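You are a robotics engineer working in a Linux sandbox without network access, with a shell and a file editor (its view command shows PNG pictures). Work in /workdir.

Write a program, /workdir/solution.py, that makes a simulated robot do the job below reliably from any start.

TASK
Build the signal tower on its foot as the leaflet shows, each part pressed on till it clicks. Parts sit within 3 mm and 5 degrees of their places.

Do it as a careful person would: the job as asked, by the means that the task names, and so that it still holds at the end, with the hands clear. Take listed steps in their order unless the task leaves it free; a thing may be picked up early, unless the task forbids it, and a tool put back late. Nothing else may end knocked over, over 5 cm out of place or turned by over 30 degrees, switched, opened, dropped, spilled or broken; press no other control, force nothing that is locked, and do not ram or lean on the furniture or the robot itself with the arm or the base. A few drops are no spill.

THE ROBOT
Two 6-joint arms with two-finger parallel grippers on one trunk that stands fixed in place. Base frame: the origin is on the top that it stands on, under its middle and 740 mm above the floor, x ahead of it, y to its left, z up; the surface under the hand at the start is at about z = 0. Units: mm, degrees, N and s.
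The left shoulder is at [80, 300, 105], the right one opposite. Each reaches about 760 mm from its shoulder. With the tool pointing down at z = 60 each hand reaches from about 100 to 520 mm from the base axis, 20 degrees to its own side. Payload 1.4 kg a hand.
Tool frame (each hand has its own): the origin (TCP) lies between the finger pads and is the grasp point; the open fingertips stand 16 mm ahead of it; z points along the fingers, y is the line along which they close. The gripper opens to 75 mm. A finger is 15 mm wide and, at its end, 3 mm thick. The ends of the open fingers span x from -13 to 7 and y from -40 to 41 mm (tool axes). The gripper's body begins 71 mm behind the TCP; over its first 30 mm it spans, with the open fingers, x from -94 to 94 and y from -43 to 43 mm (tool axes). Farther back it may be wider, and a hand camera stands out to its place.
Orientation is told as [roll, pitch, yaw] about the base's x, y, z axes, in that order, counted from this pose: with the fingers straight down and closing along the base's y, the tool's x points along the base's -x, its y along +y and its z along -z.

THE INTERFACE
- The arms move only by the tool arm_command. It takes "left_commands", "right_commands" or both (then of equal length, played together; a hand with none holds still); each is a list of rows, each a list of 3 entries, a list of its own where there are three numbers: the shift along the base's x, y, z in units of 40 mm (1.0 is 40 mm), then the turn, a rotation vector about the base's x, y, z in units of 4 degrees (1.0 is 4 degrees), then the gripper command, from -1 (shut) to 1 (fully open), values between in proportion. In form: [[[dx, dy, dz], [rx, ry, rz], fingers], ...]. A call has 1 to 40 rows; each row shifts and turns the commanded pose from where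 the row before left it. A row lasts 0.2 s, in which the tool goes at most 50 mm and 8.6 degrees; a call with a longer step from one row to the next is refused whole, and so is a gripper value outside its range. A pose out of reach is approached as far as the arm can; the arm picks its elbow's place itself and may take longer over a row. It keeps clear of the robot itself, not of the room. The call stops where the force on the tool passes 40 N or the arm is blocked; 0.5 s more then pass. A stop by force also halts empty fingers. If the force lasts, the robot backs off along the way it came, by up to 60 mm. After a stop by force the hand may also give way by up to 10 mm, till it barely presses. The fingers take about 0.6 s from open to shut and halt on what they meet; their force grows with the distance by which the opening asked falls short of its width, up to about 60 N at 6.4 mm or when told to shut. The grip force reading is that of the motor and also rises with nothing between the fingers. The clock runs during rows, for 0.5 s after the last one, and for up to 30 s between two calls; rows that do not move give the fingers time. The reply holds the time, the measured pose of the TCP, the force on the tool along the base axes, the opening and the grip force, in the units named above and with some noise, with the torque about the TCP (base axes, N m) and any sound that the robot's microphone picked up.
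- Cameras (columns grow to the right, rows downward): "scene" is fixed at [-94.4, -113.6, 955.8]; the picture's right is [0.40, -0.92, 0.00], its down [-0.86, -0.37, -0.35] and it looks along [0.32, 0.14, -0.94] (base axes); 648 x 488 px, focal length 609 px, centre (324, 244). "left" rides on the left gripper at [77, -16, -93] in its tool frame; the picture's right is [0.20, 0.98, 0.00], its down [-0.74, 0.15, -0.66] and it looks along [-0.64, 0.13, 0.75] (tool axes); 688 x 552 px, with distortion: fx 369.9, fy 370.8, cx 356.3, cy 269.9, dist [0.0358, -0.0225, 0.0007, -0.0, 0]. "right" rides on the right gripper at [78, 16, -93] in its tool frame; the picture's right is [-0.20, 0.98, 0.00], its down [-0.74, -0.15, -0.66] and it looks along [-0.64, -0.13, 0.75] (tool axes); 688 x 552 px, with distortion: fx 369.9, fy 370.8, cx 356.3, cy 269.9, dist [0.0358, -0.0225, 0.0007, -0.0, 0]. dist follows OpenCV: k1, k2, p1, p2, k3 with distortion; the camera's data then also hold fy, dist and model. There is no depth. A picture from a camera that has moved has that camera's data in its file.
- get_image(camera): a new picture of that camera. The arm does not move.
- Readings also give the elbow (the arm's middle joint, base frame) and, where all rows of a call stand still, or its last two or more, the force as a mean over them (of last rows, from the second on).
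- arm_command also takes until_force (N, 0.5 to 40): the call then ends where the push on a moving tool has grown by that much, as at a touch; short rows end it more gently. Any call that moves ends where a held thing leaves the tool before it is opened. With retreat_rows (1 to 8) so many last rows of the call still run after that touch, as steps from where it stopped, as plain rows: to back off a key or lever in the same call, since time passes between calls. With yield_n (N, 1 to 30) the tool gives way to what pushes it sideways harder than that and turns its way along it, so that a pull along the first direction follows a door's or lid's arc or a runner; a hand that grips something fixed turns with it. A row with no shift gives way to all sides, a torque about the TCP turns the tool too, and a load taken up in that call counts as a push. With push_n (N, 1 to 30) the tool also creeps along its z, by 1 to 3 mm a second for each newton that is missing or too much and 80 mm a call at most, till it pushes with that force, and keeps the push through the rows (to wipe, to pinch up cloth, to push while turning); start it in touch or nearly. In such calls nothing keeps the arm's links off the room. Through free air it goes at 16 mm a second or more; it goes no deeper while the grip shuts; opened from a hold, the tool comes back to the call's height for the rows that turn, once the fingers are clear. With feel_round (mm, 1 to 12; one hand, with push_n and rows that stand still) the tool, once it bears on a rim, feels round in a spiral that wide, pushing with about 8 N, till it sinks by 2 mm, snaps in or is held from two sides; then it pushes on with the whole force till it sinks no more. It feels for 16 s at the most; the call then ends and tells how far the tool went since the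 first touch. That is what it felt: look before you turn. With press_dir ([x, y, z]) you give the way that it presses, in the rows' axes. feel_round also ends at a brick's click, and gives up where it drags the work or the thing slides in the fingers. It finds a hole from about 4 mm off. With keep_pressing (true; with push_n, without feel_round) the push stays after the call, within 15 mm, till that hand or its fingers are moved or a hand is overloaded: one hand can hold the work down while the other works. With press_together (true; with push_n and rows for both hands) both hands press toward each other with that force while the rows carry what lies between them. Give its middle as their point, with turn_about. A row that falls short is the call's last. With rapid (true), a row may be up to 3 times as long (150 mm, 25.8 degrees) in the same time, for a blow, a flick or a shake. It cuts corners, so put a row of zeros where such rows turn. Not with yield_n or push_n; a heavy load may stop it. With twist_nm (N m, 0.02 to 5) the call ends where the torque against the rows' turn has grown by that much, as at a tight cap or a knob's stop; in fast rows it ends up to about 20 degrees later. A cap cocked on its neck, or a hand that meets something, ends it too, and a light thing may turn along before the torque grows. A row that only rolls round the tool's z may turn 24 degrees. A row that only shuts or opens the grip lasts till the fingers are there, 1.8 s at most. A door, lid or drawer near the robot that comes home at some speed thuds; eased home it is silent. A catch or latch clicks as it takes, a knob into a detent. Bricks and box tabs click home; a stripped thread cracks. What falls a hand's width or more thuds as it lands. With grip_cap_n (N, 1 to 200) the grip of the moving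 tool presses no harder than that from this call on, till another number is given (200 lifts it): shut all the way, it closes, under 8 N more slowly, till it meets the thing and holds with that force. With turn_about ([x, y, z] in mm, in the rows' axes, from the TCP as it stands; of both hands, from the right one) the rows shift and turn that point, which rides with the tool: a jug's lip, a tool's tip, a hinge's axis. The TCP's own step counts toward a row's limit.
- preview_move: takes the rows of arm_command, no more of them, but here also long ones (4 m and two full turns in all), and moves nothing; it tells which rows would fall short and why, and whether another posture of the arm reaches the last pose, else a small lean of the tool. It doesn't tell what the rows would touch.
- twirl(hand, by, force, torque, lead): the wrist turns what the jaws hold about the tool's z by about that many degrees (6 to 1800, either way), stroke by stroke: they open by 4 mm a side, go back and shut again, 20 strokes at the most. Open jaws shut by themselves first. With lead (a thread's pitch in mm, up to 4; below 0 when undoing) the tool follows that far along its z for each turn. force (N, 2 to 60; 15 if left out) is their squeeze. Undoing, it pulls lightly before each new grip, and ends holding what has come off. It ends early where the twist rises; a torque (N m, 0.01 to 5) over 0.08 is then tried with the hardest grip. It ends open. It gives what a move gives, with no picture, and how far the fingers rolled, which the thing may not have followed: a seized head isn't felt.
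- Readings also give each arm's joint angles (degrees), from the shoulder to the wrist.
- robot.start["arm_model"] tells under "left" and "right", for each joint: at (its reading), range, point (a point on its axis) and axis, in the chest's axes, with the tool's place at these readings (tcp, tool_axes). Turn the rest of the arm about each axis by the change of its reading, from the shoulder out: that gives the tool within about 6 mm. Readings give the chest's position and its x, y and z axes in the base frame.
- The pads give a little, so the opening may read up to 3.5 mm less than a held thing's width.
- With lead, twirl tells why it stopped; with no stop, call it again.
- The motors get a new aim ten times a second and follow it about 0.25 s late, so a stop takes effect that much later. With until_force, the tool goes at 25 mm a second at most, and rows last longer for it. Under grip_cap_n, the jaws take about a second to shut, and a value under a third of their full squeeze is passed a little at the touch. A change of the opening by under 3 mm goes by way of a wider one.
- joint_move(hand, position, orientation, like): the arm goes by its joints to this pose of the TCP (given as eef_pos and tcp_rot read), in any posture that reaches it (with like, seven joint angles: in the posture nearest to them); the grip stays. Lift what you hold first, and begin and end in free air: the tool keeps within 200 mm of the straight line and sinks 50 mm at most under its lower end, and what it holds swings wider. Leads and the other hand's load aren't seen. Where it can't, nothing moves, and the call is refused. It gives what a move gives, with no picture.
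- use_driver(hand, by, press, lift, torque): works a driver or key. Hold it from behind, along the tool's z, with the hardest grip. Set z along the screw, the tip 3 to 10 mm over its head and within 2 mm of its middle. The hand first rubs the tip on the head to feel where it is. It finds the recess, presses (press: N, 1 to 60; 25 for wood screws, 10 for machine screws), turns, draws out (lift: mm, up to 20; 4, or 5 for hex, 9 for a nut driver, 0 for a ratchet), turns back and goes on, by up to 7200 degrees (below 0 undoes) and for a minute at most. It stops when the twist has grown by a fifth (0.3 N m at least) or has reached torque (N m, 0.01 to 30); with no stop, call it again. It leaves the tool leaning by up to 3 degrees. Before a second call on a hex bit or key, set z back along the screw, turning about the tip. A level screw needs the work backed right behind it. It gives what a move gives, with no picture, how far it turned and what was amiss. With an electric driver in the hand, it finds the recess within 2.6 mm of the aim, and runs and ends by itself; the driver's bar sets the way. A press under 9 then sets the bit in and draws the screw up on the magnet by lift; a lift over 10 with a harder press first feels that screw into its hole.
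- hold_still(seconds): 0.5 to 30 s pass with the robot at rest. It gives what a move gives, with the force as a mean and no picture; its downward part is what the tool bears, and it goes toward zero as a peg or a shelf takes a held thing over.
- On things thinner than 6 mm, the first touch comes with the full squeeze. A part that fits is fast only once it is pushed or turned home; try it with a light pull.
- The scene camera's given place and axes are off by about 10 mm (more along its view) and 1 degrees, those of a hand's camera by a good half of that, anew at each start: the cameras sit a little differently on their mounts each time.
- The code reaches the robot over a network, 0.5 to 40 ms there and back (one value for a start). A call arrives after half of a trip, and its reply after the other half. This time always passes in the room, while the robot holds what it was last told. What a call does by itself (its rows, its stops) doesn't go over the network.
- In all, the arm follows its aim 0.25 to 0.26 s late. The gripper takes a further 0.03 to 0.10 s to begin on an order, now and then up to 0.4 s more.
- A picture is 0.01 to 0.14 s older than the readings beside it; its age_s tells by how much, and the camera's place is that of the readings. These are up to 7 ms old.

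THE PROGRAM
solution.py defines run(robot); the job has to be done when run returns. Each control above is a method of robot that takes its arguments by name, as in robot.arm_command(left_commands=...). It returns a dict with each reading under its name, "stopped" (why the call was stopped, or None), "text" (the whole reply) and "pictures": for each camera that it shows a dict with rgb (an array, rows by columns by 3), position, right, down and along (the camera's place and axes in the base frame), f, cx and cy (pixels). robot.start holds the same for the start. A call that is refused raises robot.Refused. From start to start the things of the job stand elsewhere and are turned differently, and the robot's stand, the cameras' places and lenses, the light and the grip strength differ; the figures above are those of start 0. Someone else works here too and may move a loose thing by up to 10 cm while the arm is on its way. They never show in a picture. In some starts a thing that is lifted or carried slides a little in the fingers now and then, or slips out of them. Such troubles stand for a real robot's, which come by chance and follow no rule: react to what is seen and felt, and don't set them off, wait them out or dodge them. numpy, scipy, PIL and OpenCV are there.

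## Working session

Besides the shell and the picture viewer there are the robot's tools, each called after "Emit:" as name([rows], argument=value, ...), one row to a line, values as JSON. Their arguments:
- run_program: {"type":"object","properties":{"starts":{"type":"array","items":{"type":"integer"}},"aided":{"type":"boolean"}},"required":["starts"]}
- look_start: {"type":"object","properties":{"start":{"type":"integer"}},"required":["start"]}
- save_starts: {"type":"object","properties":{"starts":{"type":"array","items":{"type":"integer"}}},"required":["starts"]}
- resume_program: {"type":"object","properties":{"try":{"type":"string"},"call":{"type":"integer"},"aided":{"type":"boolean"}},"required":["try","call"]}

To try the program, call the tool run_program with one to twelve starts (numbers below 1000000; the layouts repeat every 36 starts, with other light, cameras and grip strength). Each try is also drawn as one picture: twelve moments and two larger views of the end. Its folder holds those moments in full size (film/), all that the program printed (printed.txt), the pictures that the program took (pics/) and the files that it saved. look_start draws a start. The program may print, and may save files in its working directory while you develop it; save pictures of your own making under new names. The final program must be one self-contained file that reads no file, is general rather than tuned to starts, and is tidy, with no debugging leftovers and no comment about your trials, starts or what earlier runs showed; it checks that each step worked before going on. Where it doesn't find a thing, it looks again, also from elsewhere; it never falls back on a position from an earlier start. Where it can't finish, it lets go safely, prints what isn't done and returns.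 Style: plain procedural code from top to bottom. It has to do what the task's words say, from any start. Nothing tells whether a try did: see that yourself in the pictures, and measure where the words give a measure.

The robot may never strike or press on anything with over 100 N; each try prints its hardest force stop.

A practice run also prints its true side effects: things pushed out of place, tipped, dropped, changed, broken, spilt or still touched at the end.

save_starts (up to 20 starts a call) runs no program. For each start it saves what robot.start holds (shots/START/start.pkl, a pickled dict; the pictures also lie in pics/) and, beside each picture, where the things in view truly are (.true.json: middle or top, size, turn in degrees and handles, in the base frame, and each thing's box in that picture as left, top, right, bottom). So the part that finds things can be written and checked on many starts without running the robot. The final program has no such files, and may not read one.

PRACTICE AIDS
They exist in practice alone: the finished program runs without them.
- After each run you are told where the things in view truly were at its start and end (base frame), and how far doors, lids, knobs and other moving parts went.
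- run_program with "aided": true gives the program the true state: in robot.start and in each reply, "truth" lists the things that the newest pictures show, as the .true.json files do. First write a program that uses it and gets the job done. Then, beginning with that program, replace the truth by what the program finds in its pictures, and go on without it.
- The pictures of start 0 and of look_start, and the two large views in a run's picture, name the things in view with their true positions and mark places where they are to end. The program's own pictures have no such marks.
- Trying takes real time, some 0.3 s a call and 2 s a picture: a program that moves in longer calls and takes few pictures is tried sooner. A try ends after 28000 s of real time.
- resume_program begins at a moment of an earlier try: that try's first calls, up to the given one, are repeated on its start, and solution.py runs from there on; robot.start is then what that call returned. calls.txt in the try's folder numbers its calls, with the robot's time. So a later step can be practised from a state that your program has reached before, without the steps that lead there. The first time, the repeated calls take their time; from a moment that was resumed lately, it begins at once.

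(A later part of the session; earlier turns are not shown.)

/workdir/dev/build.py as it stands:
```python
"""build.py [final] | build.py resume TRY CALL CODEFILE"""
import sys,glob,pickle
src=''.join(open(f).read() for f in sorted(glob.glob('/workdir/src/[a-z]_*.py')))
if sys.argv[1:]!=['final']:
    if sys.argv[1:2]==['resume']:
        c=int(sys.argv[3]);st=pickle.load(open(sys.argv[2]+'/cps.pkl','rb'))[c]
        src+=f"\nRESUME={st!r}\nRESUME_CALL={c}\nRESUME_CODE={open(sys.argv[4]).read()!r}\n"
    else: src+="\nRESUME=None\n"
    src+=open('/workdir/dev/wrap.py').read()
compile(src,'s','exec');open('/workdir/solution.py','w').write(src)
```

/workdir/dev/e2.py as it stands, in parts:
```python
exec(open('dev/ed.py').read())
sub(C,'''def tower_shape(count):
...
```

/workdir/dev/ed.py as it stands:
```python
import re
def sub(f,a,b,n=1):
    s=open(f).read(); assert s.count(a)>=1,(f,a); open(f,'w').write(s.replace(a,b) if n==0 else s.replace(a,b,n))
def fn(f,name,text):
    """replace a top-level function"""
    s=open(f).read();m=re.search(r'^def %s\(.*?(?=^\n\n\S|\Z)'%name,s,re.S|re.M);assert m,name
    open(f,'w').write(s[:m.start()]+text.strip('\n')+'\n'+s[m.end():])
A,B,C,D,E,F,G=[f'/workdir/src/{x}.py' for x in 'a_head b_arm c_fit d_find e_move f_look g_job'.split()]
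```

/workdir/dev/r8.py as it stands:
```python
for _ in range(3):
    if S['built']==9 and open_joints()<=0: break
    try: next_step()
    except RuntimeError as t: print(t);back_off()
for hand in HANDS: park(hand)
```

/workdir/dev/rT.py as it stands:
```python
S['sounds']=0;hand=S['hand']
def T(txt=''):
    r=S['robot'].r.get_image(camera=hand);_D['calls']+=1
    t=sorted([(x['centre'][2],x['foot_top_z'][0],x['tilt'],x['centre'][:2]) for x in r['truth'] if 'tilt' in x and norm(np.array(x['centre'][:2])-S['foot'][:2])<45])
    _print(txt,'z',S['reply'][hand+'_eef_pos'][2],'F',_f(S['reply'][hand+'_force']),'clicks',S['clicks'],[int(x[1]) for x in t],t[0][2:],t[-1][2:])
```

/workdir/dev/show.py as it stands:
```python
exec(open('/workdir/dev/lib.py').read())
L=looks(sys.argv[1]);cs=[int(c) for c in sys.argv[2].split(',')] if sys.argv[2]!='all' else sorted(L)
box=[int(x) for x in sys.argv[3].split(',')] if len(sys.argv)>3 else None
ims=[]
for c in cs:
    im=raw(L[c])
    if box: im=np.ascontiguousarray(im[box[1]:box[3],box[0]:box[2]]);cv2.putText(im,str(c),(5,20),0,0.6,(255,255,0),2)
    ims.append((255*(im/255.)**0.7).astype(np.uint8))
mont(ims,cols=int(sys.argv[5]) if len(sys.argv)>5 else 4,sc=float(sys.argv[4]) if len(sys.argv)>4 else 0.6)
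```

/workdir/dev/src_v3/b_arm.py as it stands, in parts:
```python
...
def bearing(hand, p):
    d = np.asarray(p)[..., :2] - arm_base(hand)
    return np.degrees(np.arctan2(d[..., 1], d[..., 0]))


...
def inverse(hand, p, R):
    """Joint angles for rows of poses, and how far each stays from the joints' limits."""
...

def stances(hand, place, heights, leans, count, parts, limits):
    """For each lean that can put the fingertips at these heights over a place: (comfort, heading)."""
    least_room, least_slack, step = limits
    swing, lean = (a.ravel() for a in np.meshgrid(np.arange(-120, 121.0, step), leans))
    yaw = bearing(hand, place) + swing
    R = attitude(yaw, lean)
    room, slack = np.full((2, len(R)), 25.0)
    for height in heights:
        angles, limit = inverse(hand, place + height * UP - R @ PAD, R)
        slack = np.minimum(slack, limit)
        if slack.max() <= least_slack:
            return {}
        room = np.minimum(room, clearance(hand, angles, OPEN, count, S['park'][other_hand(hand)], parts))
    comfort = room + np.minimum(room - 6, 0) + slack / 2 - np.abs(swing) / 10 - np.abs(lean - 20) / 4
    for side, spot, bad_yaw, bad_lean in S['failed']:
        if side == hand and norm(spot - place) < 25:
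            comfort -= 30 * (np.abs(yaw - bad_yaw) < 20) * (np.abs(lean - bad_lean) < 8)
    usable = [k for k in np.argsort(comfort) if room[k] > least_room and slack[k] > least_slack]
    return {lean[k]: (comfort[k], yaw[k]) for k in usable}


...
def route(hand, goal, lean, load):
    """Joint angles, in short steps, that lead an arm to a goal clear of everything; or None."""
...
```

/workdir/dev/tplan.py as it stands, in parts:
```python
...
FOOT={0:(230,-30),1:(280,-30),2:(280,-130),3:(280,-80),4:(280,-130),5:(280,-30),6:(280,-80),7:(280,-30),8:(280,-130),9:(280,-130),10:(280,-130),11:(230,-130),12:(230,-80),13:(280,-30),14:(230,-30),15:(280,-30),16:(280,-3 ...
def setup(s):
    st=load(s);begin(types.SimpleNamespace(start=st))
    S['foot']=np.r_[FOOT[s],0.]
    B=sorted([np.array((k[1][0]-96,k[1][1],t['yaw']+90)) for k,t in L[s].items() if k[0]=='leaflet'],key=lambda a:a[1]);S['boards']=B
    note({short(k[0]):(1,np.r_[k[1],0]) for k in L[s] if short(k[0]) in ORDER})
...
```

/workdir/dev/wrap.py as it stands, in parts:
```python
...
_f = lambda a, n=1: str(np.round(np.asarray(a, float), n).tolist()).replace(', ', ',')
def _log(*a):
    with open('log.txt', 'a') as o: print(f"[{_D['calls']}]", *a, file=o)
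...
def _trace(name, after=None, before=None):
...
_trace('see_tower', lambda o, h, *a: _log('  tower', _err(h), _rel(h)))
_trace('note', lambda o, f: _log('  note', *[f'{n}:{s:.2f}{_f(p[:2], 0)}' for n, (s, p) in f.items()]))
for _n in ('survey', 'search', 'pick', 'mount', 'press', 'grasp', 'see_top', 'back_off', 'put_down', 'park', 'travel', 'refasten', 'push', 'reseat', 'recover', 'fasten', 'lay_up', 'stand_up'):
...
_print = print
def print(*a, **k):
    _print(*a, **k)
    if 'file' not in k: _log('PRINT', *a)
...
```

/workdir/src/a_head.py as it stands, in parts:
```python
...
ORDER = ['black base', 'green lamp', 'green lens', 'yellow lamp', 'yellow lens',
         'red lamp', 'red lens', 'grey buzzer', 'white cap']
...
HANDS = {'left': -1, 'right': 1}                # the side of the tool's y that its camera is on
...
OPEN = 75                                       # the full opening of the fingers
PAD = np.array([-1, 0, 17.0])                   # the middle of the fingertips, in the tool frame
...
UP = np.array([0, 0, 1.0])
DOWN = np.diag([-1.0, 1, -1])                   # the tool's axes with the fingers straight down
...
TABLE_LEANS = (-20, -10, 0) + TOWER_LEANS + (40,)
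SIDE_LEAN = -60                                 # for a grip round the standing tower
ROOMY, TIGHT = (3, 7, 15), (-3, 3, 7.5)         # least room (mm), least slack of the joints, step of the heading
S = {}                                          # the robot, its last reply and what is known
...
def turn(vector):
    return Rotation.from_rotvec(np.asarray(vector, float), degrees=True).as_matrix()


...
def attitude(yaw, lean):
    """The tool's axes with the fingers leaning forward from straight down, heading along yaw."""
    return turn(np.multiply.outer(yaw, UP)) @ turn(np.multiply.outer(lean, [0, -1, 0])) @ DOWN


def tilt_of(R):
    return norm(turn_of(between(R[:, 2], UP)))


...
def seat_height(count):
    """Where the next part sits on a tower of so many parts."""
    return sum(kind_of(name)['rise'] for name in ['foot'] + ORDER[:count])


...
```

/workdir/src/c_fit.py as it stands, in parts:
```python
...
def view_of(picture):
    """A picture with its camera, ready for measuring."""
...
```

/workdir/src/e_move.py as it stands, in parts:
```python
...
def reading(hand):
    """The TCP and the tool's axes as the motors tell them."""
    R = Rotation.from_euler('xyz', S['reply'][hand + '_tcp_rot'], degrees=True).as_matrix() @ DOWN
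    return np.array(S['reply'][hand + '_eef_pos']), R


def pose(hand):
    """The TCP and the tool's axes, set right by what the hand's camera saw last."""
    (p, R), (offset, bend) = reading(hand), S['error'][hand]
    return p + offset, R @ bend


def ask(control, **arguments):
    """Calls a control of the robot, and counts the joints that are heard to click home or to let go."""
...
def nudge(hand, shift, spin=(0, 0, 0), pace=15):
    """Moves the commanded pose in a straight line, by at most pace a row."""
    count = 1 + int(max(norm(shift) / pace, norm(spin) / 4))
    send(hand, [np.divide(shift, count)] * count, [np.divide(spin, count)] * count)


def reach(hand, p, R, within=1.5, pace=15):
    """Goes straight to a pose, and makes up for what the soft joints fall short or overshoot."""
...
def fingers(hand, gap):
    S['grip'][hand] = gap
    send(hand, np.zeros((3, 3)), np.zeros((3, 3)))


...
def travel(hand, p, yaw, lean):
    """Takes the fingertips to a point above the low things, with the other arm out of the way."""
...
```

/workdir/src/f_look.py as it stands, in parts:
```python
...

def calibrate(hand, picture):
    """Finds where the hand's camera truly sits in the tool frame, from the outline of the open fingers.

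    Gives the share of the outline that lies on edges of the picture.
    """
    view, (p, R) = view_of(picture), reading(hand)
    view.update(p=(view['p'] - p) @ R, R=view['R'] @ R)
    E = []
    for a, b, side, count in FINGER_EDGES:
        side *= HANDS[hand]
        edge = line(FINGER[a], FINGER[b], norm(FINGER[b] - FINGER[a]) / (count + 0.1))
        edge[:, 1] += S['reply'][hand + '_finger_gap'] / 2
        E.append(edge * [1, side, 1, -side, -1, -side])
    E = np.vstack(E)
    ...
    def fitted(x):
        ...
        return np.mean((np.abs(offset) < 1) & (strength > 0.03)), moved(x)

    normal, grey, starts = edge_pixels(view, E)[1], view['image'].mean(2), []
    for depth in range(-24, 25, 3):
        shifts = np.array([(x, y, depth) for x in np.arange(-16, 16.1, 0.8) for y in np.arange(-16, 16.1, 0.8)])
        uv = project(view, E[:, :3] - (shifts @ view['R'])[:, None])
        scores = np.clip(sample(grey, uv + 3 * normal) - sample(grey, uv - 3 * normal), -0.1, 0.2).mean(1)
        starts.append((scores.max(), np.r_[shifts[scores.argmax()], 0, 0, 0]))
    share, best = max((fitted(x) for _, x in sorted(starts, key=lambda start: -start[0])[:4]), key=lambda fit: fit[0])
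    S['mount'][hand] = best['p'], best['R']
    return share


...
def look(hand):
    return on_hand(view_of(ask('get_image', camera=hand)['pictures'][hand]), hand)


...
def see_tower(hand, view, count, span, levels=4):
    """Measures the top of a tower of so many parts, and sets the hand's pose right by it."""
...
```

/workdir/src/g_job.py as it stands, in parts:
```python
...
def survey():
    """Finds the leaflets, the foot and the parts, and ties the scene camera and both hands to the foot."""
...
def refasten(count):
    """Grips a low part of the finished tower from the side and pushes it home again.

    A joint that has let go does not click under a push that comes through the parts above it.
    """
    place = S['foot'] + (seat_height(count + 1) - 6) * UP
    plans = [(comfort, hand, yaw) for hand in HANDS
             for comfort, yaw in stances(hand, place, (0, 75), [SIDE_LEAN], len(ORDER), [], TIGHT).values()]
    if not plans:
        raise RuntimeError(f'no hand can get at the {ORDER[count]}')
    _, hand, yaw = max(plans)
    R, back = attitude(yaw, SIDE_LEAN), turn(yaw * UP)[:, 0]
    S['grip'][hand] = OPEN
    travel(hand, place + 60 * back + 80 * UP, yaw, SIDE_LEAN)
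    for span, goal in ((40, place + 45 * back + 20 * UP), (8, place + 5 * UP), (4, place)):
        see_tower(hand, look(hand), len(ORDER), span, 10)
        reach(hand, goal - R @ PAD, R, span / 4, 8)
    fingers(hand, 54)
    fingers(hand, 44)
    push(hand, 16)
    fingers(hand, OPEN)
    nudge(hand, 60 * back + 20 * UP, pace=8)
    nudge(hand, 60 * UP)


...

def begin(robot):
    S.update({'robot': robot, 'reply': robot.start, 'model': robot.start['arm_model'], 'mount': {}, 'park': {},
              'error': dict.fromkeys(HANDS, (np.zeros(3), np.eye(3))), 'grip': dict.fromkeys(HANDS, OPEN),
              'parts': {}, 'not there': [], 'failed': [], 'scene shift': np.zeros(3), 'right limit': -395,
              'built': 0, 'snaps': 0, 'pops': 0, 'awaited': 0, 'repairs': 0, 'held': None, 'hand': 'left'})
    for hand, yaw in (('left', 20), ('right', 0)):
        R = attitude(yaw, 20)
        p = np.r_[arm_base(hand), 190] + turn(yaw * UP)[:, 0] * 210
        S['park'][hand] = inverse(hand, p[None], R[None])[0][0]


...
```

```bash
cd /workdir && cat > dev/e3.py <<'E'
exec(open('dev/ed.py').read())
sub(B,'''def stances(hand, place, heights, leans, count, parts, limits):
    """For each lean that can put the fingertips at these heights over a place: (comfort, heading)."""''','''def stances(hand, place, heights, leans, count, parts, limits, slant=0):
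    """For each lean that can put the fingertips at these heights over a place: (comfort, heading).

    With slant, the fingertips also lie ahead of the place by that share of the height.
    """''')
sub(B,"np.arange(-120, 121.0, step)","np.arange(-135, 136.0, step)")
sub(B,"""        angles, limit = inverse(hand, place + height * UP - R @ PAD, R)""","""        tips = place + height * (UP + slant * turn(np.outer(yaw, UP))[:, :, 0])
        angles, limit = inverse(hand, tips - R @ PAD, R)""")
sub(G,"(0, 75), [SIDE_LEAN], len(ORDER), [], TIGHT).values()]","(0, 50), [SIDE_LEAN], len(ORDER), [], TIGHT, 1.1).values()]")
sub(G,"R, back = attitude(yaw, SIDE_LEAN), turn(yaw * UP)[:, 0]","R, away = attitude(yaw, SIDE_LEAN), UP + 1.1 * turn(yaw * UP)[:, 0]")
sub(G,"place + 60 * back + 80 * UP","place + 50 * away")
sub(G,"((40, place + 45 * back + 20 * UP), (8, place + 5 * UP), (4, place))","((40, place + 30 * away), (8, place + 5 * away), (4, place))")
sub(G,"""    nudge(hand, 60 * back + 20 * UP, pace=8)
    nudge(hand, 60 * UP)
""","""    nudge(hand, 50 * away, pace=8)
""")
E
python3 dev/e3.py; cat > dev/t41.py <<'E'
__name__='x';exec(open('/workdir/dev/tplan.py').read())
seen=set()
for s in range(36):
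    setup(s);key=(FOOT[s],round(S['boards'][0][0]/25))
    if key in seen: continue
    seen.add(key);out=[];S['built']=9;S['parts']={}
    for count in (0,2):
      place=S['foot']+(seat_height(count+1)-6)*UP
      for hand in HANDS:
        for c,yaw in stances(hand, place, (0, 50), [SIDE_LEAN], len(ORDER), [], TIGHT, 1.1).values():
            R=attitude(yaw,-60);ang,sl=inverse(hand,(place+50*(UP+1.1*turn(yaw*UP)[:,0])-R@PAD)[None],R[None])
            for h in HANDS: S['reply'][h+'_joint angles']=np.insert(S['park'][h],2,0)
            path=route(hand,ang[0],-60,None)
            out.append(f"{count}{hand[0]} c{c:.0f} sw{yaw-bearing(hand,place):.0f} sl{sl[0]:.0f} {None if path is None else len(path)}")
    print(s,FOOT[s],' | '.join(out))
E
python3 dev/t41.py; python3 dev/build.py resume runs/022_start0 328 dev/r8.py
```

```text
0 (230, -30) 0l c-25 sw112 sl14 32 | 0r c-26 sw-120 sl16 23 | 2l c-26 sw120 sl14 29 | 2r c-27 sw-128 sl14 20
1 (280, -30) 0l c-25 sw-113 sl15 76 | 0r c-26 sw-112 sl13 25 | 2l c-26 sw120 sl14 29 | 2r c-26 sw-120 sl15 22
2 (280, -130) 0l c-25 sw-112 sl14 71 | 0r c-26 sw-120 sl15 22 | 2l c-27 sw-120 sl26 74 | 2r c-27 sw-135 sl15 25
3 (280, -80) 0l c-24 sw-112 sl16 73 | 0r c-26 sw-120 sl17 22 | 2l c-24 sw-120 sl24 76 | 2r c-27 sw-128 sl15 19
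5 (280, -30) 0l c-25 sw-113 sl15 76 | 0r c-26 sw-112 sl13 25 | 2l c-26 sw120 sl14 29 | 2r c-26 sw-120 sl15 22
6 (280, -80) 0l c-24 sw-112 sl16 73 | 0r c-26 sw-120 sl17 22 | 2l c-24 sw-120 sl24 76 | 2r c-27 sw-128 sl15 19
7 (280, -30) 0l c-25 sw-113 sl15 76 | 0r c-27 sw-128 sl13 23 | 2l c-26 sw120 sl14 29 | 2r c-26 sw-120 sl15 22
11 (230, -130) 0l c-26 sw112 sl14 42 | 0r c-26 sw-128 sl14 21 | 2l c-26 sw120 sl13 37 | 2r c-31 sw-135 sl6 20
12 (230, -80) 0l c-26 sw112 sl15 36 | 0r c-26 sw-120 sl15 21 | 2l c-26 sw120 sl13 33 | 2r c-27 sw-135 sl15 19
13 (280, -30) 0l c-25 sw-113 sl15 76 | 0r c-26 sw-112 sl13 25 | 2l c-26 sw120 sl14 29 | 2r c-26 sw-120 sl15 22
18 (180, -30) 0l c-27 sw128 sl13 34 | 0r c-26 sw-120 sl17 23 | 2l c-26 sw120 sl15 33 | 2r c-27 sw-128 sl15 20
24 (280, 70) 0l c-26 sw120 sl16 24 | 0r c-24 sw120 sl28 71 | 2l c-27 sw128 sl14 21 | 2r c-24 sw120 sl24 70
25 (280, -130) 0l c-25 sw-112 sl14 71 | 0r c-26 sw-120 sl15 22 | 2l c-27 sw120 sl13 37 | 2r c-27 sw-135 sl15 25
26 (280, -130) 0l c-25 sw-112 sl14 71 | 0r c-26 sw-120 sl15 22 | 2l c-27 sw120 sl13 37 | 2r c-27 sw-135 sl15 28
34 (230, 120) 0l c-27 sw128 sl16 20 | 0r c-26 sw-112 sl14 35 | 2l c-30 sw135 sl8 18 | 2r c-26 sw-120 sl13 31
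35 (280, 70) 0l c-26 sw120 sl16 24 | 0r c-24 sw120 sl28 71 | 2l c-27 sw128 sl14 21 | 2r c-24 sw120 sl24 70
```

Emit:
resume_program(try="022_start0", call=328, aided=true)

```text
start 0: the program ran to its end; ended at 467 s after 54 calls; force stops 0; side effects: none; picture: runs/036_start0/film.png
truly, at the start (base frame, mm): black terminal base middle [314.0, 103.0, 15.0], turned 6.0 degrees; green lamp unit middle [34.0, -101.0, 19.0], turned -60.0 degrees; green lens middle [271.0, 300.0, 19.0], turned -11.0 degrees; yellow lamp unit middle [98.0, 41.0, 19.0], turned 122.0 degrees; yellow lens middle [270.0, 189.0, 19.0], turned 150.0 degrees; red lamp unit middle [168.0, -102.0, 19.0], turned 132.0 degrees; red lens middle [240.0, -188.0, 19.0], turned 45.0 degrees; grey buzzer middle [355.0, -85.0, 14.0], turned -179.0 degrees; white top cap middle [115.0, 165.0, 9.0], turned 162.0 degrees; orange finger pin middle [270.0, 405.0, 24.0], turned -90.0 degrees; leaflet middle [523.0, -130.0, 133.0], turned -88.0 degrees; brass air fitting middle [175.0, 462.0, 20.0], turned -90.0 degrees; brass air fitting middle [175.0, 508.0, 20.0], turned -90.0 degrees; leaflet middle [499.0, 670.0, 133.0], turned -90.0 degrees
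truly, at the end (base frame, mm): black terminal base middle [230.0, -30.0, 41.0], turned -19.0 degrees; green lamp unit middle [230.0, -30.0, 69.0], turned -15.0 degrees; green lens middle [230.0, -30.0, 81.0], turned -101.0 degrees; yellow lamp unit middle [230.0, -30.0, 113.0], turned -143.0 degrees; yellow lens middle [230.0, -30.0, 125.0], turned 140.0 degrees; red lamp unit middle [230.0, -30.0, 158.0], turned -170.0 degrees; red lens middle [230.0, -30.0, 169.0], turned 25.0 degrees; grey buzzer middle [230.0, -30.0, 196.0], turned -173.0 degrees; white top cap middle [230.0, -30.0, 213.0], turned 121.0 degrees; orange finger pin middle [270.0, 405.0, 24.0], turned -90.0 degrees; orange finger pin middle [270.0, 445.0, 24.0], turned -90.0 degrees; orange finger pin middle [270.0, 485.0, 24.0], turned -90.0 degrees; brass air fitting middle [175.0, 462.0, 20.0], turned -90.0 degrees; orange finger pin middle [270.0, 525.0, 24.0], turned -90.0 degrees; brass air fitting middle [175.0, 508.0, 20.0], turned -90.0 degrees; leaflet middle [523.0, -130.0, 133.0], turned -88.0 degrees
something holds the right hand back
END built 9 snaps 8 pops 0 calls 382 pics 9 real 139 cpu 10
```

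```bash
cd /workdir && cut -c1-190 runs/036_start0/log.txt | head -50; python3 dev/show.py 036_start0 all 0,0,688,552 0.7 3
```

```text
[328] STEP built 9 snaps 8 pops 0
[328] REFASTEN 0
[328] TRAVEL right [266.7,-72.8,94.0] -55.3 -60
[328] PARK left
[329]    mv r 26 [39.4,-56.9,-160.7] > [272.4,-88.8,101.1] [1.7,62.1,-56.4] F [-1.3,-0.1,0.4] g 74.6
[330]    pic right ('grey buzz', [230.0, -30.0, 196.0], 183.0, 0) ('white top', [230.0, -30.0, 213.0], 205.0, 0)
[330]   locate (40, 6) share 0.81 13.1 d [8.6,9.9,0.2] tilt [3.9,4.2]
[330]   tower err [1.4,1.7,-0.3] bend [-0.0,-1.0,-6.0] 
[331]    mv r 4 [-11.5,20.6,-17.4] > [261.2,-68.0,83.4] [-11.2,60.7,-68.1] F [-1.7,-0.4,0.6] g 74.6
[332]    pic right ('grey buzz', [230.0, -30.0, 196.0], 183.0, 0) ('white top', [230.0, -30.0, 213.0], 205.0, 0)
[332]   locate (8, 1.5) share 0.78 12.6 d [0.4,-1.6,-0.5] tilt [0.1,-0.1]
[332]   tower err [1.2,3.0,0.3] bend [-0.0,-1.1,-6.0] 
[333]    mv r 5 [-15.8,21.2,-25.3] > [245.2,-47.1,58.0] [-11.0,60.5,-67.8] F [-0.9,0.2,1.2] g 74.6
[334]    pic right ('grey buzz', [230.0, -30.0, 196.0], 183.0, 0) ('white top', [230.0, -30.0, 213.0], 205.0, 0)
[334]   locate (4, 1.5) share 0.71 11.5 d [0.4,0.0,0.6] tilt [0.1,-0.0]
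[334]   tower err [1.2,2.9,-0.2] bend [-0.1,-1.2,-6.0] 
[335]    mv r 1 [-2.9,4.9,-4.4] > [244.0,-42.4,57.5] [-11.5,61.2,-68.7] F [4.9,-5.6,9.5] g 74.2
[336]    mv r 2 [-1.2,0.1,-2.7] > [244.2,-41.4,57.5] [-11.6,61.6,-69.1] F [6.8,-7.5,15.5] g 74.2
[336] PRINT something holds the right hand back
[336] BACK_OFF
[337]    mv r 3 [0.0,0.0,0.0] > [244.2,-41.4,57.5] [-11.6,61.6,-69.1] F [7.3,-7.3,15.1] g 74.2
[338]    mv r 6 [0.0,0.0,50.0] > [240.6,-40.8,101.0] [-10.4,61.0,-67.5] F [0.9,-0.6,-2.1] g 74.6
[338] STEP built 9 snaps 8 pops 0
[338] REFASTEN 1
[338] TRAVEL left [270.3,14.9,106.0] 50.7 -60
[338] PARK right
[339]    mv r 19 [29.4,-259.2,89.0] > [270.7,-300.6,188.9] [0.3,-20.5,-0.4] F [0.8,0.8,1.6] g 74.6
[340]    mv l 17 [22.8,-340.3,-76.4] > [278.0,33.6,112.8] [4.7,61.4,57.8] F [-2.2,0.2,1.1] g 74.9
[341]    pic left ('grey buzz', [230.0, -30.0, 196.0], 183.0, 0) ('white top', [230.0, -30.0, 213.0], 205.0, 0)
[341]   locate (40, 6) share 0.80 13.5 d [7.1,-8.0,6.4] tilt [2.1,-1.1]
[341]   tower err [-4.2,-0.3,-4.4] bend [-0.8,-2.5,5.6] 
[342]    mv l 4 [-8.5,-24.4,-13.1] > [271.8,9.4,100.2] [8.2,61.8,61.5] F [0.5,0.8,1.1] g 74.9
[343]    pic left ('grey buzz', [230.0, -30.0, 196.0], 183.0, 0) ('white top', [230.0, -30.0, 213.0], 205.0, 0)
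[343]   locate (8, 1.5) share 0.74 12.4 d [0.2,0.7,-0.1] tilt [0.2,0.1]
[343]   tower err [-4.1,-0.9,-4.1] bend [-0.8,-2.7,5.6] 
[344]    mv l 5 [-19.8,-20.9,-25.7] > [251.3,-11.7,73.7] [9.9,62.5,62.8] F [-0.5,-0.3,1.9] g 74.9
[345]    pic left ('grey buzz', [230.0, -30.0, 196.0], 183.0, 0) ('white top', [230.0, -30.0, 213.0], 205.0, 0)
[345]   locate (4, 1.5) share 0.69 11.4 d [0.9,0.6,-0.5] tilt [-0.1,-0.0]
[345]   tower err [-5.1,-1.6,-3.7] bend [-0.8,-2.6,5.6] 
[346]    mv l 1 [-1.8,-3.3,-4.6] > [250.3,-16.3,70.8] [10.5,62.4,63.3] F [-0.4,1.3,1.4] g 74.9
[347]    mv l 2 [-0.6,0.9,-1.2] > [249.1,-15.0,69.1] [10.8,62.4,63.6] F [-0.6,1.1,1.4] g 74.9
[348]    mv l 3 [0.0,0.0,0.0] > [249.3,-15.0,69.0] [10.7,62.4,63.6] F [0.2,0.9,0.9] g 54.1
[349]    mv l 3 [0.0,0.0,0.0] > [249.0,-15.3,69.0] [10.8,62.6,63.7] F [-1.4,0.9,0.1] g 49.0
[349] PUSH left 16
[350]    mv l 1 [0.0,0.4,-1.8] > [249.0,-15.5,69.0] [10.7,62.5,63.6] F [0.7,0.9,0.9] g 49.0
[351]    mv l 1 [0.0,0.4,-1.8] > [249.1,-15.3,68.8] [10.3,62.6,63.5] F [1.7,-0.5,2.6] g 49.0
[352]    mv l 1 [0.0,0.4,-1.8] > [249.3,-15.5,68.6] [10.8,62.3,63.8] F [-2.7,1.2,2.0] g 49.0
[353]    mv l 1 [0.0,0.4,-1.8] > [249.2,-15.6,68.7] [10.4,62.4,63.4] F [2.3,0.6,2.8] g 49.0
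[354]    mv l 1 [0.0,0.4,-1.8] > [249.4,-15.6,68.2] [10.6,62.4,63.6] F [-2.7,1.9,4.7] g 49.0
[355]    mv l 1 [0.0,0.4,-1.8] > [249.3,-15.6,67.8] [10.4,62.1,63.4] F [-2.2,1.0,3.2] g 49.0
```

```bash
cd /workdir && cut -c1-150 runs/036_start0/log.txt | sed -n '51,90p' | grep -v "mv l 1 "
```

```text
[358]    mv l 8 [-0.1,-3.5,14.7] > [249.3,-15.4,69.2] [11.2,62.6,64.2] F [-2.7,1.4,-0.2] g 49.0
[359]    mv l 3 [0.0,0.0,0.0] > [249.3,-15.5,68.8] [10.6,62.6,63.7] F [1.3,0.7,-0.8] g 74.9
[360]    mv l 10 [34.9,42.5,50.0] > [283.7,26.1,119.8] [10.5,62.5,63.9] F [-3.0,0.1,-0.2] g 74.9
[360] STEP built 9 snaps 8 pops 0
[360] REFASTEN 2
[360] TRAVEL left [264.4,19.1,138.0] 58.2 -60
[360] PARK right
[361]    mv l 2 [-6.7,6.7,31.3] > [276.9,34.7,148.3] [10.2,61.5,69.7] F [3.3,0.0,-0.8] g 74.9
[362]    pic left ('grey buzz', [230.0, -30.0, 196.0], 183.0, 0) ('white top', [230.0, -30.0, 213.0], 205.0, 0)
[362]   locate (40, 6) share 0.79 14.7 d [-0.8,-0.0,-0.1] tilt [-0.1,-0.2]
[362]   tower err [-4.3,-1.8,-3.8] bend [-0.7,-2.4,5.7] 
[363]    mv l 4 [-12.3,-20.4,-17.1] > [264.6,14.9,131.4] [9.9,61.9,70.9] F [3.4,-0.2,-1.2] g 74.9
[364]    pic left ('grey buzz', [230.0, -30.0, 196.0], 183.0, 0) ('white top', [230.0, -30.0, 213.0], 205.0, 0)
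[364]   locate (8, 1.5) share 0.72 13.6 d [-1.3,-0.3,-0.7] tilt [-0.1,0.1]
[364]   tower err [-3.2,-1.4,-3.1] bend [-0.8,-2.4,5.5] 
[365]    mv l 5 [-15.6,-24.4,-26.0] > [249.3,-10.1,108.7] [9.0,62.2,69.3] F [0.0,1.2,0.3] g 74.9
[366]    mv l 2 [-0.2,0.4,-2.3] > [249.0,-10.0,105.7] [9.2,62.2,69.4] F [0.2,0.5,1.5] g 74.9
[367]    pic left ('grey buzz', [230.0, -30.0, 196.0], 183.0, 0) ('white top', [230.0, -30.0, 213.0], 205.0, 0)
[367]   locate (4, 1.5) share 0.72 13.5 d [0.8,-0.3,-1.2] tilt [0.0,-0.2]
[367]   tower err [-3.9,-1.6,-2.0] bend [-0.8,-2.2,5.7] 
[369]    mv l 3 [0.0,0.0,0.0] > [246.4,-13.7,99.1] [9.9,62.2,70.5] F [0.0,0.1,1.6] g 53.8
[370]    mv l 3 [0.0,0.0,0.0] > [246.8,-13.8,99.1] [9.9,62.1,70.6] F [-2.5,1.3,0.8] g 49.0
[370] PUSH left 16
[379]    mv l 8 [-1.1,-2.8,14.7] > [246.6,-14.1,99.2] [10.0,62.1,70.5] F [2.6,1.6,1.4] g 49.0
[380]    mv l 3 [0.0,0.0,0.0] > [246.7,-14.0,98.9] [10.2,62.1,70.6] F [1.5,1.1,0.7] g 74.9
[381]    mv l 10 [29.0,46.7,50.0] > [276.0,32.1,149.6] [10.2,62.1,71.0] F [-3.1,-0.1,-0.1] g 74.9
[381] PARK left
[382]    mv l 18 [-18.7,339.7,40.4] > [258.9,372.3,188.8] [-0.2,-20.5,20.3] F [0.0,0.0,-1.7] g 74.9
[382] PARK right
```

View /workdir/dev/v.png

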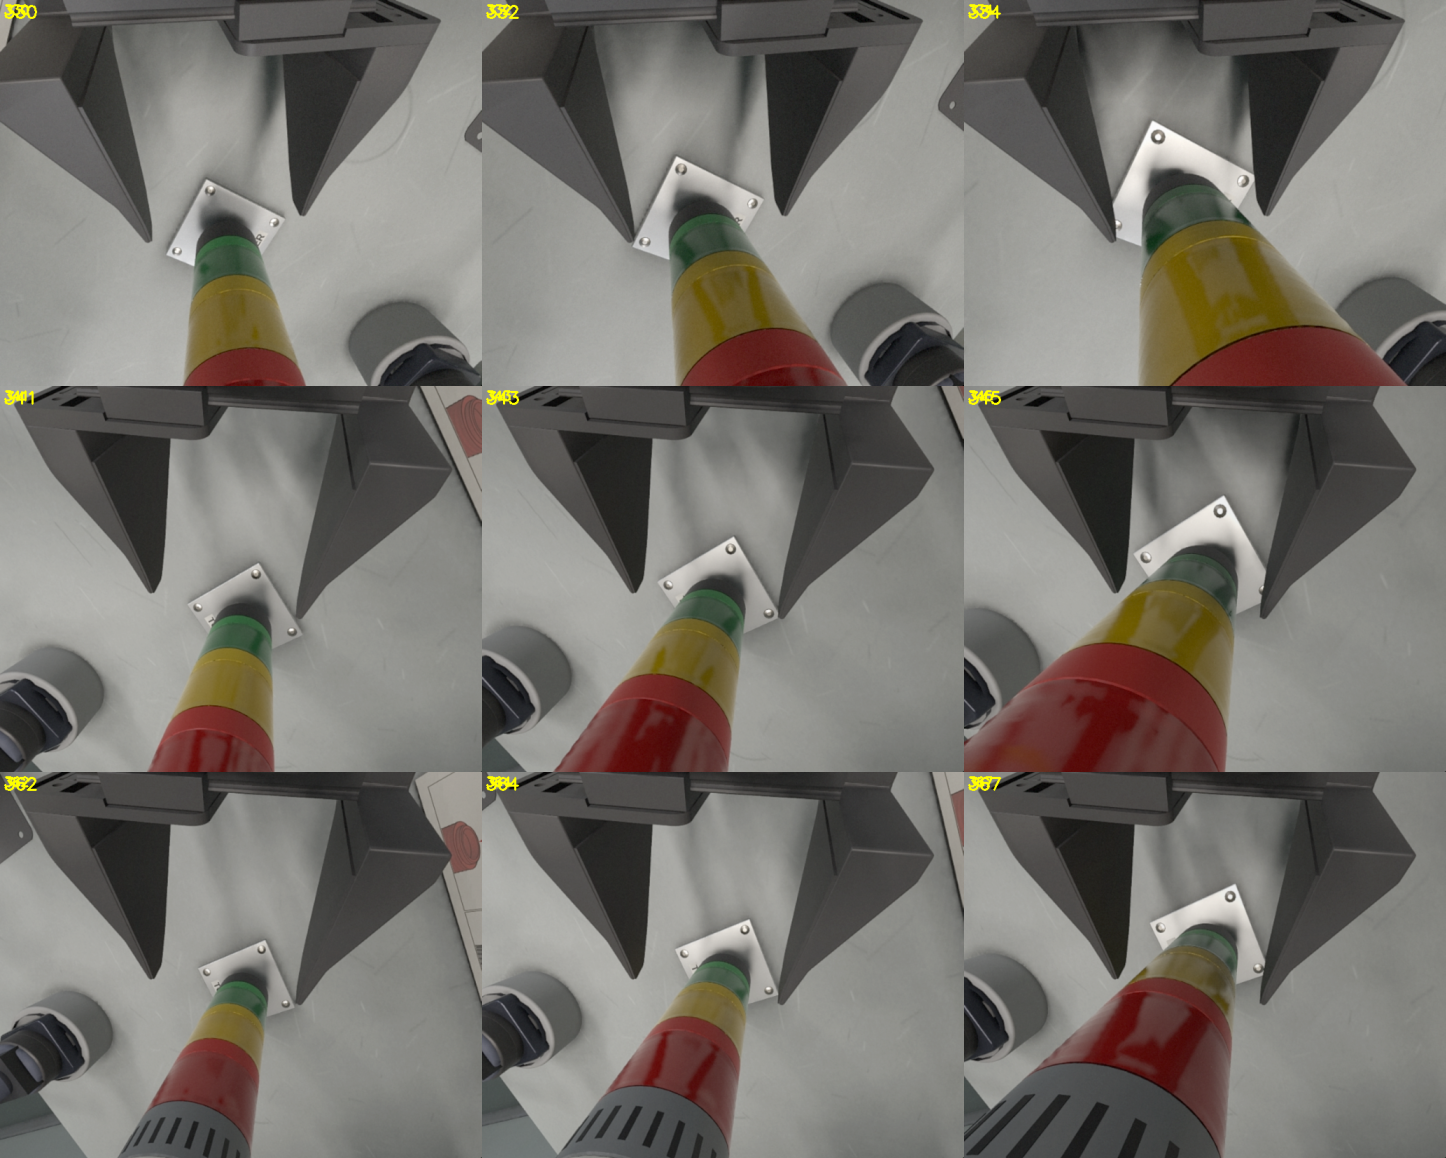

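```bash
cd /workdir && cat dev/rT.py | sed "s/S\['sounds'\]=0;hand=S\['hand'\]/hand='right'/" > dev/r12.py && cat >> dev/r12.py <<'E'
_print('calib',calibrate(hand,ask('get_image',camera=hand)['pictures'][hand]),_f(S['mount'][hand][0]))
yaw=-55.3;place=S['foot']+58*UP
R,away=attitude(yaw,-60),UP+1.1*turn(yaw*UP)[:,0]
S['grip'][hand]=OPEN
travel(hand,place+40*away,yaw,-60)
def tips():
    see_tower(hand,look(hand),9,5,10);p,R=pose(hand);t=p+R@PAD-S['foot']
    return 'tips %s lean %.1f'%(_f([t@turn(yaw*UP)[:,0],t@turn(yaw*UP)[:,1],t[2]]),tilt_of(R@DOWN))
for span,goal in ((40,place+30*away),(8,place+5*away),(4,place)):
    see_tower(hand,look(hand),9,span,10);reach(hand,goal-R@PAD,R,span/4,8)
T(tips())
for lean in (-57,-55,-53,-51):
    R=attitude(yaw,lean);reach(hand,place-R@PAD,R,1,4);T(tips())
R=attitude(yaw,-56);reach(hand,place-R@PAD,R,1,4)
for i in range(8):
    nudge(hand,-3*UP,pace=2);T(tips())
    if S['reply'][hand+'_force'][2]>7:break
nudge(hand,50*away)
E
python3 dev/build.py resume runs/022_start0 328 dev/r12.py
```

```text
(no output)
```

Emit:
resume_program(try="022_start0", call=328, aided=true)

```text
start 0: the program ran to its end; ended at 425 s after 53 calls; force stops 0; side effects: none; picture: runs/037_start0/film.png
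truly, at the start (base frame, mm): black terminal base middle [314.0, 103.0, 15.0], turned 6.0 degrees; green lamp unit middle [34.0, -101.0, 19.0], turned -60.0 degrees; green lens middle [271.0, 300.0, 19.0], turned -11.0 degrees; yellow lamp unit middle [98.0, 41.0, 19.0], turned 122.0 degrees; yellow lens middle [270.0, 189.0, 19.0], turned 150.0 degrees; red lamp unit middle [168.0, -102.0, 19.0], turned 132.0 degrees; red lens middle [240.0, -188.0, 19.0], turned 45.0 degrees; grey buzzer middle [355.0, -85.0, 14.0], turned -179.0 degrees; white top cap middle [115.0, 165.0, 9.0], turned 162.0 degrees; orange finger pin middle [270.0, 405.0, 24.0], turned -90.0 degrees; leaflet middle [523.0, -130.0, 133.0], turned -88.0 degrees; brass air fitting middle [175.0, 462.0, 20.0], turned -90.0 degrees; brass air fitting middle [175.0, 508.0, 20.0], turned -90.0 degrees; leaflet middle [499.0, 670.0, 133.0], turned -90.0 degrees
truly, at the end (base frame, mm): black terminal base middle [230.0, -30.0, 41.0], turned -19.0 degrees; green lamp unit middle [230.0, -30.0, 69.0], turned -15.0 degrees; green lens middle [230.0, -30.0, 81.0], turned -101.0 degrees; yellow lamp unit middle [230.0, -30.0, 113.0], turned -143.0 degrees; yellow lens middle [230.0, -30.0, 125.0], turned 139.0 degrees; red lamp unit middle [230.0, -30.0, 158.0], turned -170.0 degrees; red lens middle [230.0, -30.0, 169.0], turned 25.0 degrees; grey buzzer middle [230.0, -30.0, 196.0], turned -174.0 degrees; white top cap middle [230.0, -30.0, 213.0], turned 121.0 degrees; orange finger pin middle [270.0, 405.0, 24.0], turned -90.0 degrees; orange finger pin middle [270.0, 445.0, 24.0], turned -90.0 degrees; orange finger pin middle [270.0, 485.0, 24.0], turned -90.0 degrees; brass air fitting middle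 [175.0, 462.0, 20.0], turned -90.0 degrees; orange finger pin middle [270.0, 525.0, 24.0], turned -90.0 degrees; brass air fitting middle [175.0, 508.0, 20.0], turned -90.0 degrees; leaflet middle [523.0, -130.0, 133.0], turned -88.0 degrees
calib 0.45714285714285713 [84.1,16.3,-101.3]
tips [-0.0,0.8,58.7] lean 60.0 z 81.2 F [-0.6,-0.5,1.0] clicks 8 [26, 50, 62, 94, 106, 139, 151, 183, 205] (0, [230.0, -30.0]) (0, [230.0, -30.0])
tips [-1.3,0.1,58.1] lean 57.8 z 81.2 F [-0.5,-0.1,0.1] clicks 8 [26, 50, 62, 94, 106, 139, 151, 183, 205] (0, [230.0, -30.0]) (0, [230.0, -30.0])
tips [2.5,0.5,57.2] lean 55.2 z 81.2 F [1.6,-0.2,-0.6] clicks 8 [26, 50, 62, 94, 106, 139, 151, 183, 205] (0, [230.0, -30.0]) (0, [230.0, -30.0])
tips [0.5,0.1,58.0] lean 52.9 z 82.9 F [2.4,-0.4,-1.0] clicks 8 [26, 50, 62, 94, 106, 139, 151, 183, 205] (0, [230.0, -30.0]) (0, [230.0, -30.0])
tips [0.4,0.9,58.3] lean 51.2 z 84.0 F [4.2,-0.1,0.2] clicks 8 [26, 50, 62, 94, 106, 139, 151, 183, 205] (0, [230.0, -30.0]) (0, [230.0, -30.0])
tips [-1.4,-0.6,56.5] lean 54.8 z 80.5 F [0.1,-0.2,0.9] clicks 8 [26, 50, 62, 94, 106, 139, 151, 183, 205] (0, [230.0, -30.0]) (0, [230.0, -30.0])
tips [-1.6,-1.5,53.9] lean 54.8 z 77.7 F [0.1,0.0,0.2] clicks 8 [26, 50, 62, 94, 106, 139, 151, 183, 205] (0, [230.0, -30.0]) (0, [230.0, -30.0])
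tips [-1.5,-1.0,50.8] lean 54.9 z 74.7 F [-0.1,0.4,1.2] clicks 8 [26, 50, 62, 94, 106, 139, 151, 183, 205] (0, [230.0, -30.0]) (0, [230.0, -30.0])
tips [-1.5,-1.1,47.7] lean 54.8 z 71.9 F [0.5,-0.7,0.7] clicks 8 [26, 50, 62, 94, 106, 139, 151, 183, 205] (0, [230.0, -30.0]) (0, [230.0, -30.0])
tips [-1.5,-1.2,44.7] lean 54.8 z 68.6 F [-0.6,0.2,1.5] clicks 8 [26, 50, 62, 94, 106, 139, 151, 183, 205] (0, [230.0, -30.0]) (0, [230.0, -30.0])
tips [-1.5,-1.3,41.8] lean 54.8 z 65.8 F [-0.3,-0.3,1.7] clicks 8 [26, 50, 62, 94, 106, 139, 151, 183, 205] (0, [230.0, -30.0]) (0, [230.0, -30.0])
tips [-1.5,-1.2,39.0] lean 54.9 z 63.0 F [-0.1,0.2,1.4] clicks 8 [26, 50, 62, 94, 106, 139, 151, 183, 205] (0, [230.0, -30.0]) (0, [230.0, -30.0])
tips [-1.5,-1.0,35.3] lean 54.8 z 59.5 F [-0.8,0.7,1.8] clicks 8 [26, 50, 62, 94, 106, 139, 151, 183, 205] (0, [230.0, -30.0]) (0, [230.0, -30.0])
END built 9 snaps 8 pops 0 calls 381 pics 17 real 80 cpu 6
```

```bash
cd /workdir && cat > dev/e4.py <<'E'
exec(open('dev/ed.py').read())
sub(A,"SIDE_LEAN = -60","SIDE_LEAN = -53")
sub(G,"[SIDE_LEAN], len(ORDER), [], TIGHT, 1.1)","[SIDE_LEAN], count + 1, [], TIGHT, 1.1)")
sub(F,'''def calibrate(hand, picture):
    """Finds where the hand's camera truly sits in the tool frame, from the outline of the open fingers.

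    Gives the share of the outline that lies on edges of the picture.
    """
    view, (p, R) = view_of(picture), reading(hand)''','''def fit_fingers(hand, picture):
    """Fits the outline of the open fingers: the share of it that lies on edges, and the view in the tool frame."""
    view, (p, R) = view_of(picture), reading(hand)''')
sub(F,'''    share, best = max((fitted(x) for _, x in sorted(starts, key=lambda start: -start[0])[:4]), key=lambda fit: fit[0])
    S['mount'][hand] = best['p'], best['R']
    return share
''','''    return max((fitted(x) for _, x in sorted(starts, key=lambda start: -start[0])[:4]), key=lambda fit: fit[0])


def calibrate(hand):
    """Finds where the hand's camera truly sits in the tool frame."""
    fits = [fit_fingers(hand, S['robot'].start['pictures'][hand])]
    while fits[-1][0] < 0.85 and len(fits) < 4:
        nudge(hand, (-40, 0, 15))
        fits.append(fit_fingers(hand, ask('get_image', camera=hand)['pictures'][hand]))
    _, view = max(fits, key=lambda fit: fit[0])
    S['mount'][hand] = view['p'], view['R']
''')
sub(G,"""    for hand in HANDS:
        for _ in range(3):
            if calibrate(hand, ask('get_image', camera=hand)['pictures'][hand]) > 0.85:
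                break
            nudge(hand, (-40, 0, 15))
""","")
sub(G,"    begin(robot)\n    survey()","    begin(robot)\n    for hand in HANDS:\n        calibrate(hand)\n    survey()")
sub('dev/wrap.py',"_trace('note'","_trace('fit_fingers', lambda o, h, p: _log('  calib', h, '%.2f' % o[0], _f(o[1]['p'])))\n_trace('note'")
E
python3 dev/e4.py; sed -i 's/-60/SIDE_LEAN/g; s/\[SIDE_LEAN\], len(ORDER)/[SIDE_LEAN], count+1/' dev/t41.py; python3 dev/t41.py | cut -c1-120; python3 dev/build.py resume runs/022_start0 328 dev/r8.py
```

```text
0 (230, -30) 0l c-17 sw120 sl21 29 | 0r c-17 sw-120 sl22 21 | 2l c-18 sw120 sl19 28 | 2r c-18 sw-128 sl21 19
1 (280, -30) 0l c-17 sw120 sl20 29 | 0r c-17 sw-120 sl21 22 | 2l c-17 sw-120 sl21 78 | 2r c-19 sw-120 sl16 21
2 (280, -130) 0l c-19 sw112 sl15 40 | 0r c-18 sw-128 sl22 20 | 2l c-21 sw-120 sl23 72 | 2r c-21 sw135 sl18 85
3 (280, -80) 0l c-18 sw-112 sl17 72 | 0r c-17 sw-120 sl22 20 | 2l c-19 sw120 sl20 32 | 2r c-18 sw-128 sl19 18
5 (280, -30) 0l c-17 sw120 sl20 29 | 0r c-17 sw-120 sl21 22 | 2l c-17 sw-120 sl21 78 | 2r c-19 sw-120 sl16 21
6 (280, -80) 0l c-18 sw-112 sl17 72 | 0r c-17 sw-120 sl22 20 | 2l c-19 sw120 sl20 32 | 2r c-18 sw-128 sl19 18
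7 (280, -30) 0l c-17 sw120 sl20 29 | 0r c-21 sw-128 sl20 22 | 2l c-17 sw-120 sl20 78 | 2r c-19 sw-120 sl16 21
11 (230, -130) 0l c-18 sw112 sl16 40 | 0r c-19 sw-135 sl20 20 | 2l c-20 sw120 sl20 36 | 2r c-25 sw-135 sl8 19
12 (230, -80) 0l c-18 sw112 sl18 35 | 0r c-18 sw-128 sl22 19 | 2l c-18 sw120 sl20 32 | 2r c-21 sw-135 sl18 18
13 (280, -30) 0l c-17 sw120 sl20 29 | 0r c-17 sw-120 sl21 22 | 2l c-17 sw-120 sl21 78 | 2r c-19 sw-120 sl16 21
18 (180, -30) 0l c-17 sw120 sl21 33 | 0r c-17 sw-120 sl20 21 | 2l c-19 sw120 sl17 29 | 2r c-20 sw-128 sl16 19
24 (280, 70) 0l c-17 sw120 sl22 22 | 0r c-18 sw112 sl17 66 | 2l c-18 sw128 sl21 20 | 2r c-19 sw-120 sl20 27
25 (280, -130) 0l c-19 sw-112 sl15 70 | 0r c-18 sw-128 sl22 20 | 2l c-21 sw120 sl20 37 | 2r c-21 sw-135 sl18 19
26 (280, -130) 0l c-19 sw-112 sl15 70 | 0r c-18 sw-128 sl22 20 | 2l c-21 sw120 sl20 37 | 2r c-21 sw-135 sl18 19
34 (230, 120) 0l c-19 sw135 sl22 19 | 0r c-18 sw-112 sl17 34 | 2l c-24 sw135 sl10 17 | 2r c-20 sw-120 sl20 31
35 (280, 70) 0l c-17 sw120 sl22 22 | 0r c-18 sw112 sl17 66 | 2l c-18 sw128 sl21 20 | 2r c-19 sw-120 sl20 27
```

Emit:
resume_program(try="022_start0", call=328, aided=true)

```text
start 0: the program ran to its end; ended at 424 s after 22 calls; force stops 0; side effects: none; picture: runs/038_start0/film.png
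truly, at the start (base frame, mm): black terminal base middle [314.0, 103.0, 15.0], turned 6.0 degrees; green lamp unit middle [34.0, -101.0, 19.0], turned -60.0 degrees; green lens middle [271.0, 300.0, 19.0], turned -11.0 degrees; yellow lamp unit middle [98.0, 41.0, 19.0], turned 122.0 degrees; yellow lens middle [270.0, 189.0, 19.0], turned 150.0 degrees; red lamp unit middle [168.0, -102.0, 19.0], turned 132.0 degrees; red lens middle [240.0, -188.0, 19.0], turned 45.0 degrees; grey buzzer middle [355.0, -85.0, 14.0], turned -179.0 degrees; white top cap middle [115.0, 165.0, 9.0], turned 162.0 degrees; orange finger pin middle [270.0, 405.0, 24.0], turned -90.0 degrees; leaflet middle [523.0, -130.0, 133.0], turned -88.0 degrees; brass air fitting middle [175.0, 462.0, 20.0], turned -90.0 degrees; brass air fitting middle [175.0, 508.0, 20.0], turned -90.0 degrees; leaflet middle [499.0, 670.0, 133.0], turned -90.0 degrees
truly, at the end (base frame, mm): black terminal base middle [230.0, -30.0, 41.0], turned -19.0 degrees; green lamp unit middle [230.0, -30.0, 69.0], turned -15.0 degrees; green lens middle [230.0, -30.0, 81.0], turned -101.0 degrees; yellow lamp unit middle [230.0, -30.0, 113.0], turned -143.0 degrees; yellow lens middle [230.0, -30.0, 125.0], turned 140.0 degrees; red lamp unit middle [230.0, -30.0, 158.0], turned -170.0 degrees; red lens middle [230.0, -30.0, 169.0], turned 25.0 degrees; grey buzzer middle [230.0, -30.0, 196.0], turned -174.0 degrees; white top cap middle [230.0, -30.0, 213.0], turned 121.0 degrees; orange finger pin middle [270.0, 405.0, 24.0], turned -90.0 degrees; orange finger pin middle [270.0, 445.0, 24.0], turned -90.0 degrees; orange finger pin middle [270.0, 485.0, 24.0], turned -90.0 degrees; brass air fitting middle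 [175.0, 462.0, 20.0], turned -90.0 degrees; orange finger pin middle [270.0, 525.0, 24.0], turned -90.0 degrees; brass air fitting middle [175.0, 508.0, 20.0], turned -90.0 degrees; leaflet middle [523.0, -130.0, 133.0], turned -88.0 degrees
END built 9 snaps 9 pops 0 calls 350 pics 3 real 56 cpu 3
```

```bash
cd /workdir && cut -c1-150 runs/038_start0/log.txt | head -40
```

```text
[328] STEP built 9 snaps 8 pops 0
[328] REFASTEN 0
[328] TRAVEL left [270.3,14.9,94.0] 50.7 -53
[328] PARK right
[329]    mv r 11 [36.4,-269.4,-71.8] > [271.4,-299.6,189.8] [0.4,-20.1,-0.2] F [1.5,0.7,1.1] g 0.0
[330]    mv l 16 [22.0,-341.3,-86.8] > [278.2,32.4,103.0] [2.2,54.5,55.8] F [-1.2,-0.1,1.4] g 74.6
[331]    pic left ('grey buzz', [230.0, -30.0, 196.0], 183.0, 0) ('white top', [230.0, -30.0, 213.0], 205.0, 0)
[331]   locate (40, 6) share 0.75 12.2 d [5.6,-7.9,4.7] tilt [2.2,-1.4]
[331]   tower err [-2.2,-1.2,-2.8] bend [-0.4,-2.3,5.6] 
[332]    mv l 4 [-11.4,-23.3,-15.2] > [267.5,8.8,87.8] [7.8,55.0,60.8] F [1.3,-0.2,0.6] g 74.6
[333]    pic left ('grey buzz', [230.0, -30.0, 196.0], 183.0, 0) ('white top', [230.0, -30.0, 213.0], 205.0, 0)
[333]   locate (8, 1.5) share 0.70 11.6 d [0.8,0.7,1.2] tilt [0.2,0.2]
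[333]   tower err [-2.5,-1.4,-3.7] bend [-0.4,-2.6,5.6] 
[334]    mv l 5 [-17.8,-20.8,-24.0] > [249.9,-12.0,63.8] [7.6,55.0,60.7] F [0.9,0.2,1.1] g 74.6
[335]    pic left ('grey buzz', [230.0, -30.0, 196.0], 183.0, 0) ('white top', [230.0, -30.0, 213.0], 205.0, 0)
[335]   locate (4, 1.5) share 0.72 11.3 d [0.7,0.1,-0.6] tilt [-0.1,-0.1]
[335]   tower err [-3.4,-1.7,-3.1] bend [-0.4,-2.5,5.6] 
[336]    mv l 1 [-2.8,-3.9,-5.6] > [246.9,-15.3,58.7] [7.4,55.3,60.3] F [-1.4,1.6,0.9] g 74.6
[337]    mv l 3 [0.0,0.0,0.0] > [247.7,-15.7,57.7] [7.7,55.3,60.5] F [-1.9,1.4,0.2] g 53.4
[338]    mv l 3 [0.0,0.0,0.0] > [247.3,-15.7,57.8] [7.8,55.4,60.6] F [-0.1,0.5,0.3] g 48.6 heard: snap
[338] PUSH left 16
[339]    mv l 1 [0.2,0.6,-1.8] > [247.6,-15.7,57.6] [7.7,55.4,60.6] F [0.0,-0.1,2.5] g 48.6
[340]    mv l 1 [0.2,0.6,-1.8] > [247.5,-15.9,57.5] [7.7,55.3,60.7] F [0.3,1.6,2.3] g 48.6
[341]    mv l 1 [0.2,0.6,-1.8] > [247.4,-15.9,57.4] [7.7,55.4,60.8] F [2.7,0.9,4.2] g 48.6
[342]    mv l 1 [0.2,0.6,-1.8] > [247.6,-15.7,57.3] [7.8,55.1,60.8] F [-1.1,0.8,3.6] g 48.6
[343]    mv l 1 [0.2,0.6,-1.8] > [247.6,-16.1,57.3] [7.7,55.1,60.7] F [2.3,1.7,3.7] g 48.6
[344]    mv l 1 [0.2,0.6,-1.8] > [247.7,-16.0,57.0] [7.7,55.0,60.7] F [1.5,0.1,2.7] g 48.6
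[345]    mv l 1 [0.2,0.6,-1.8] > [247.6,-15.5,56.4] [7.5,54.9,60.6] F [4.1,1.4,4.6] g 48.6
[346]    mv l 1 [0.2,0.6,-1.8] > [247.9,-15.4,56.1] [7.7,54.8,60.5] F [-1.4,1.7,4.3] g 48.6
[347]    mv l 8 [-1.7,-4.6,14.8] > [247.3,-15.8,57.9] [7.9,55.3,60.9] F [0.4,1.8,0.3] g 48.6
[348]    mv l 3 [0.0,0.0,0.0] > [246.1,-16.5,57.8] [7.9,55.6,60.9] F [0.2,0.3,-0.8] g 74.9
[349]    mv l 10 [34.9,42.5,50.0] > [281.8,25.8,108.7] [8.0,55.9,61.4] F [-1.7,-0.1,-0.7] g 74.9
[349] PARK left
[350]    mv l 16 [-24.5,346.0,81.3] > [258.9,372.7,189.7] [0.2,-20.4,20.1] F [-0.2,0.0,0.1] g 74.9
[350] PARK right
```

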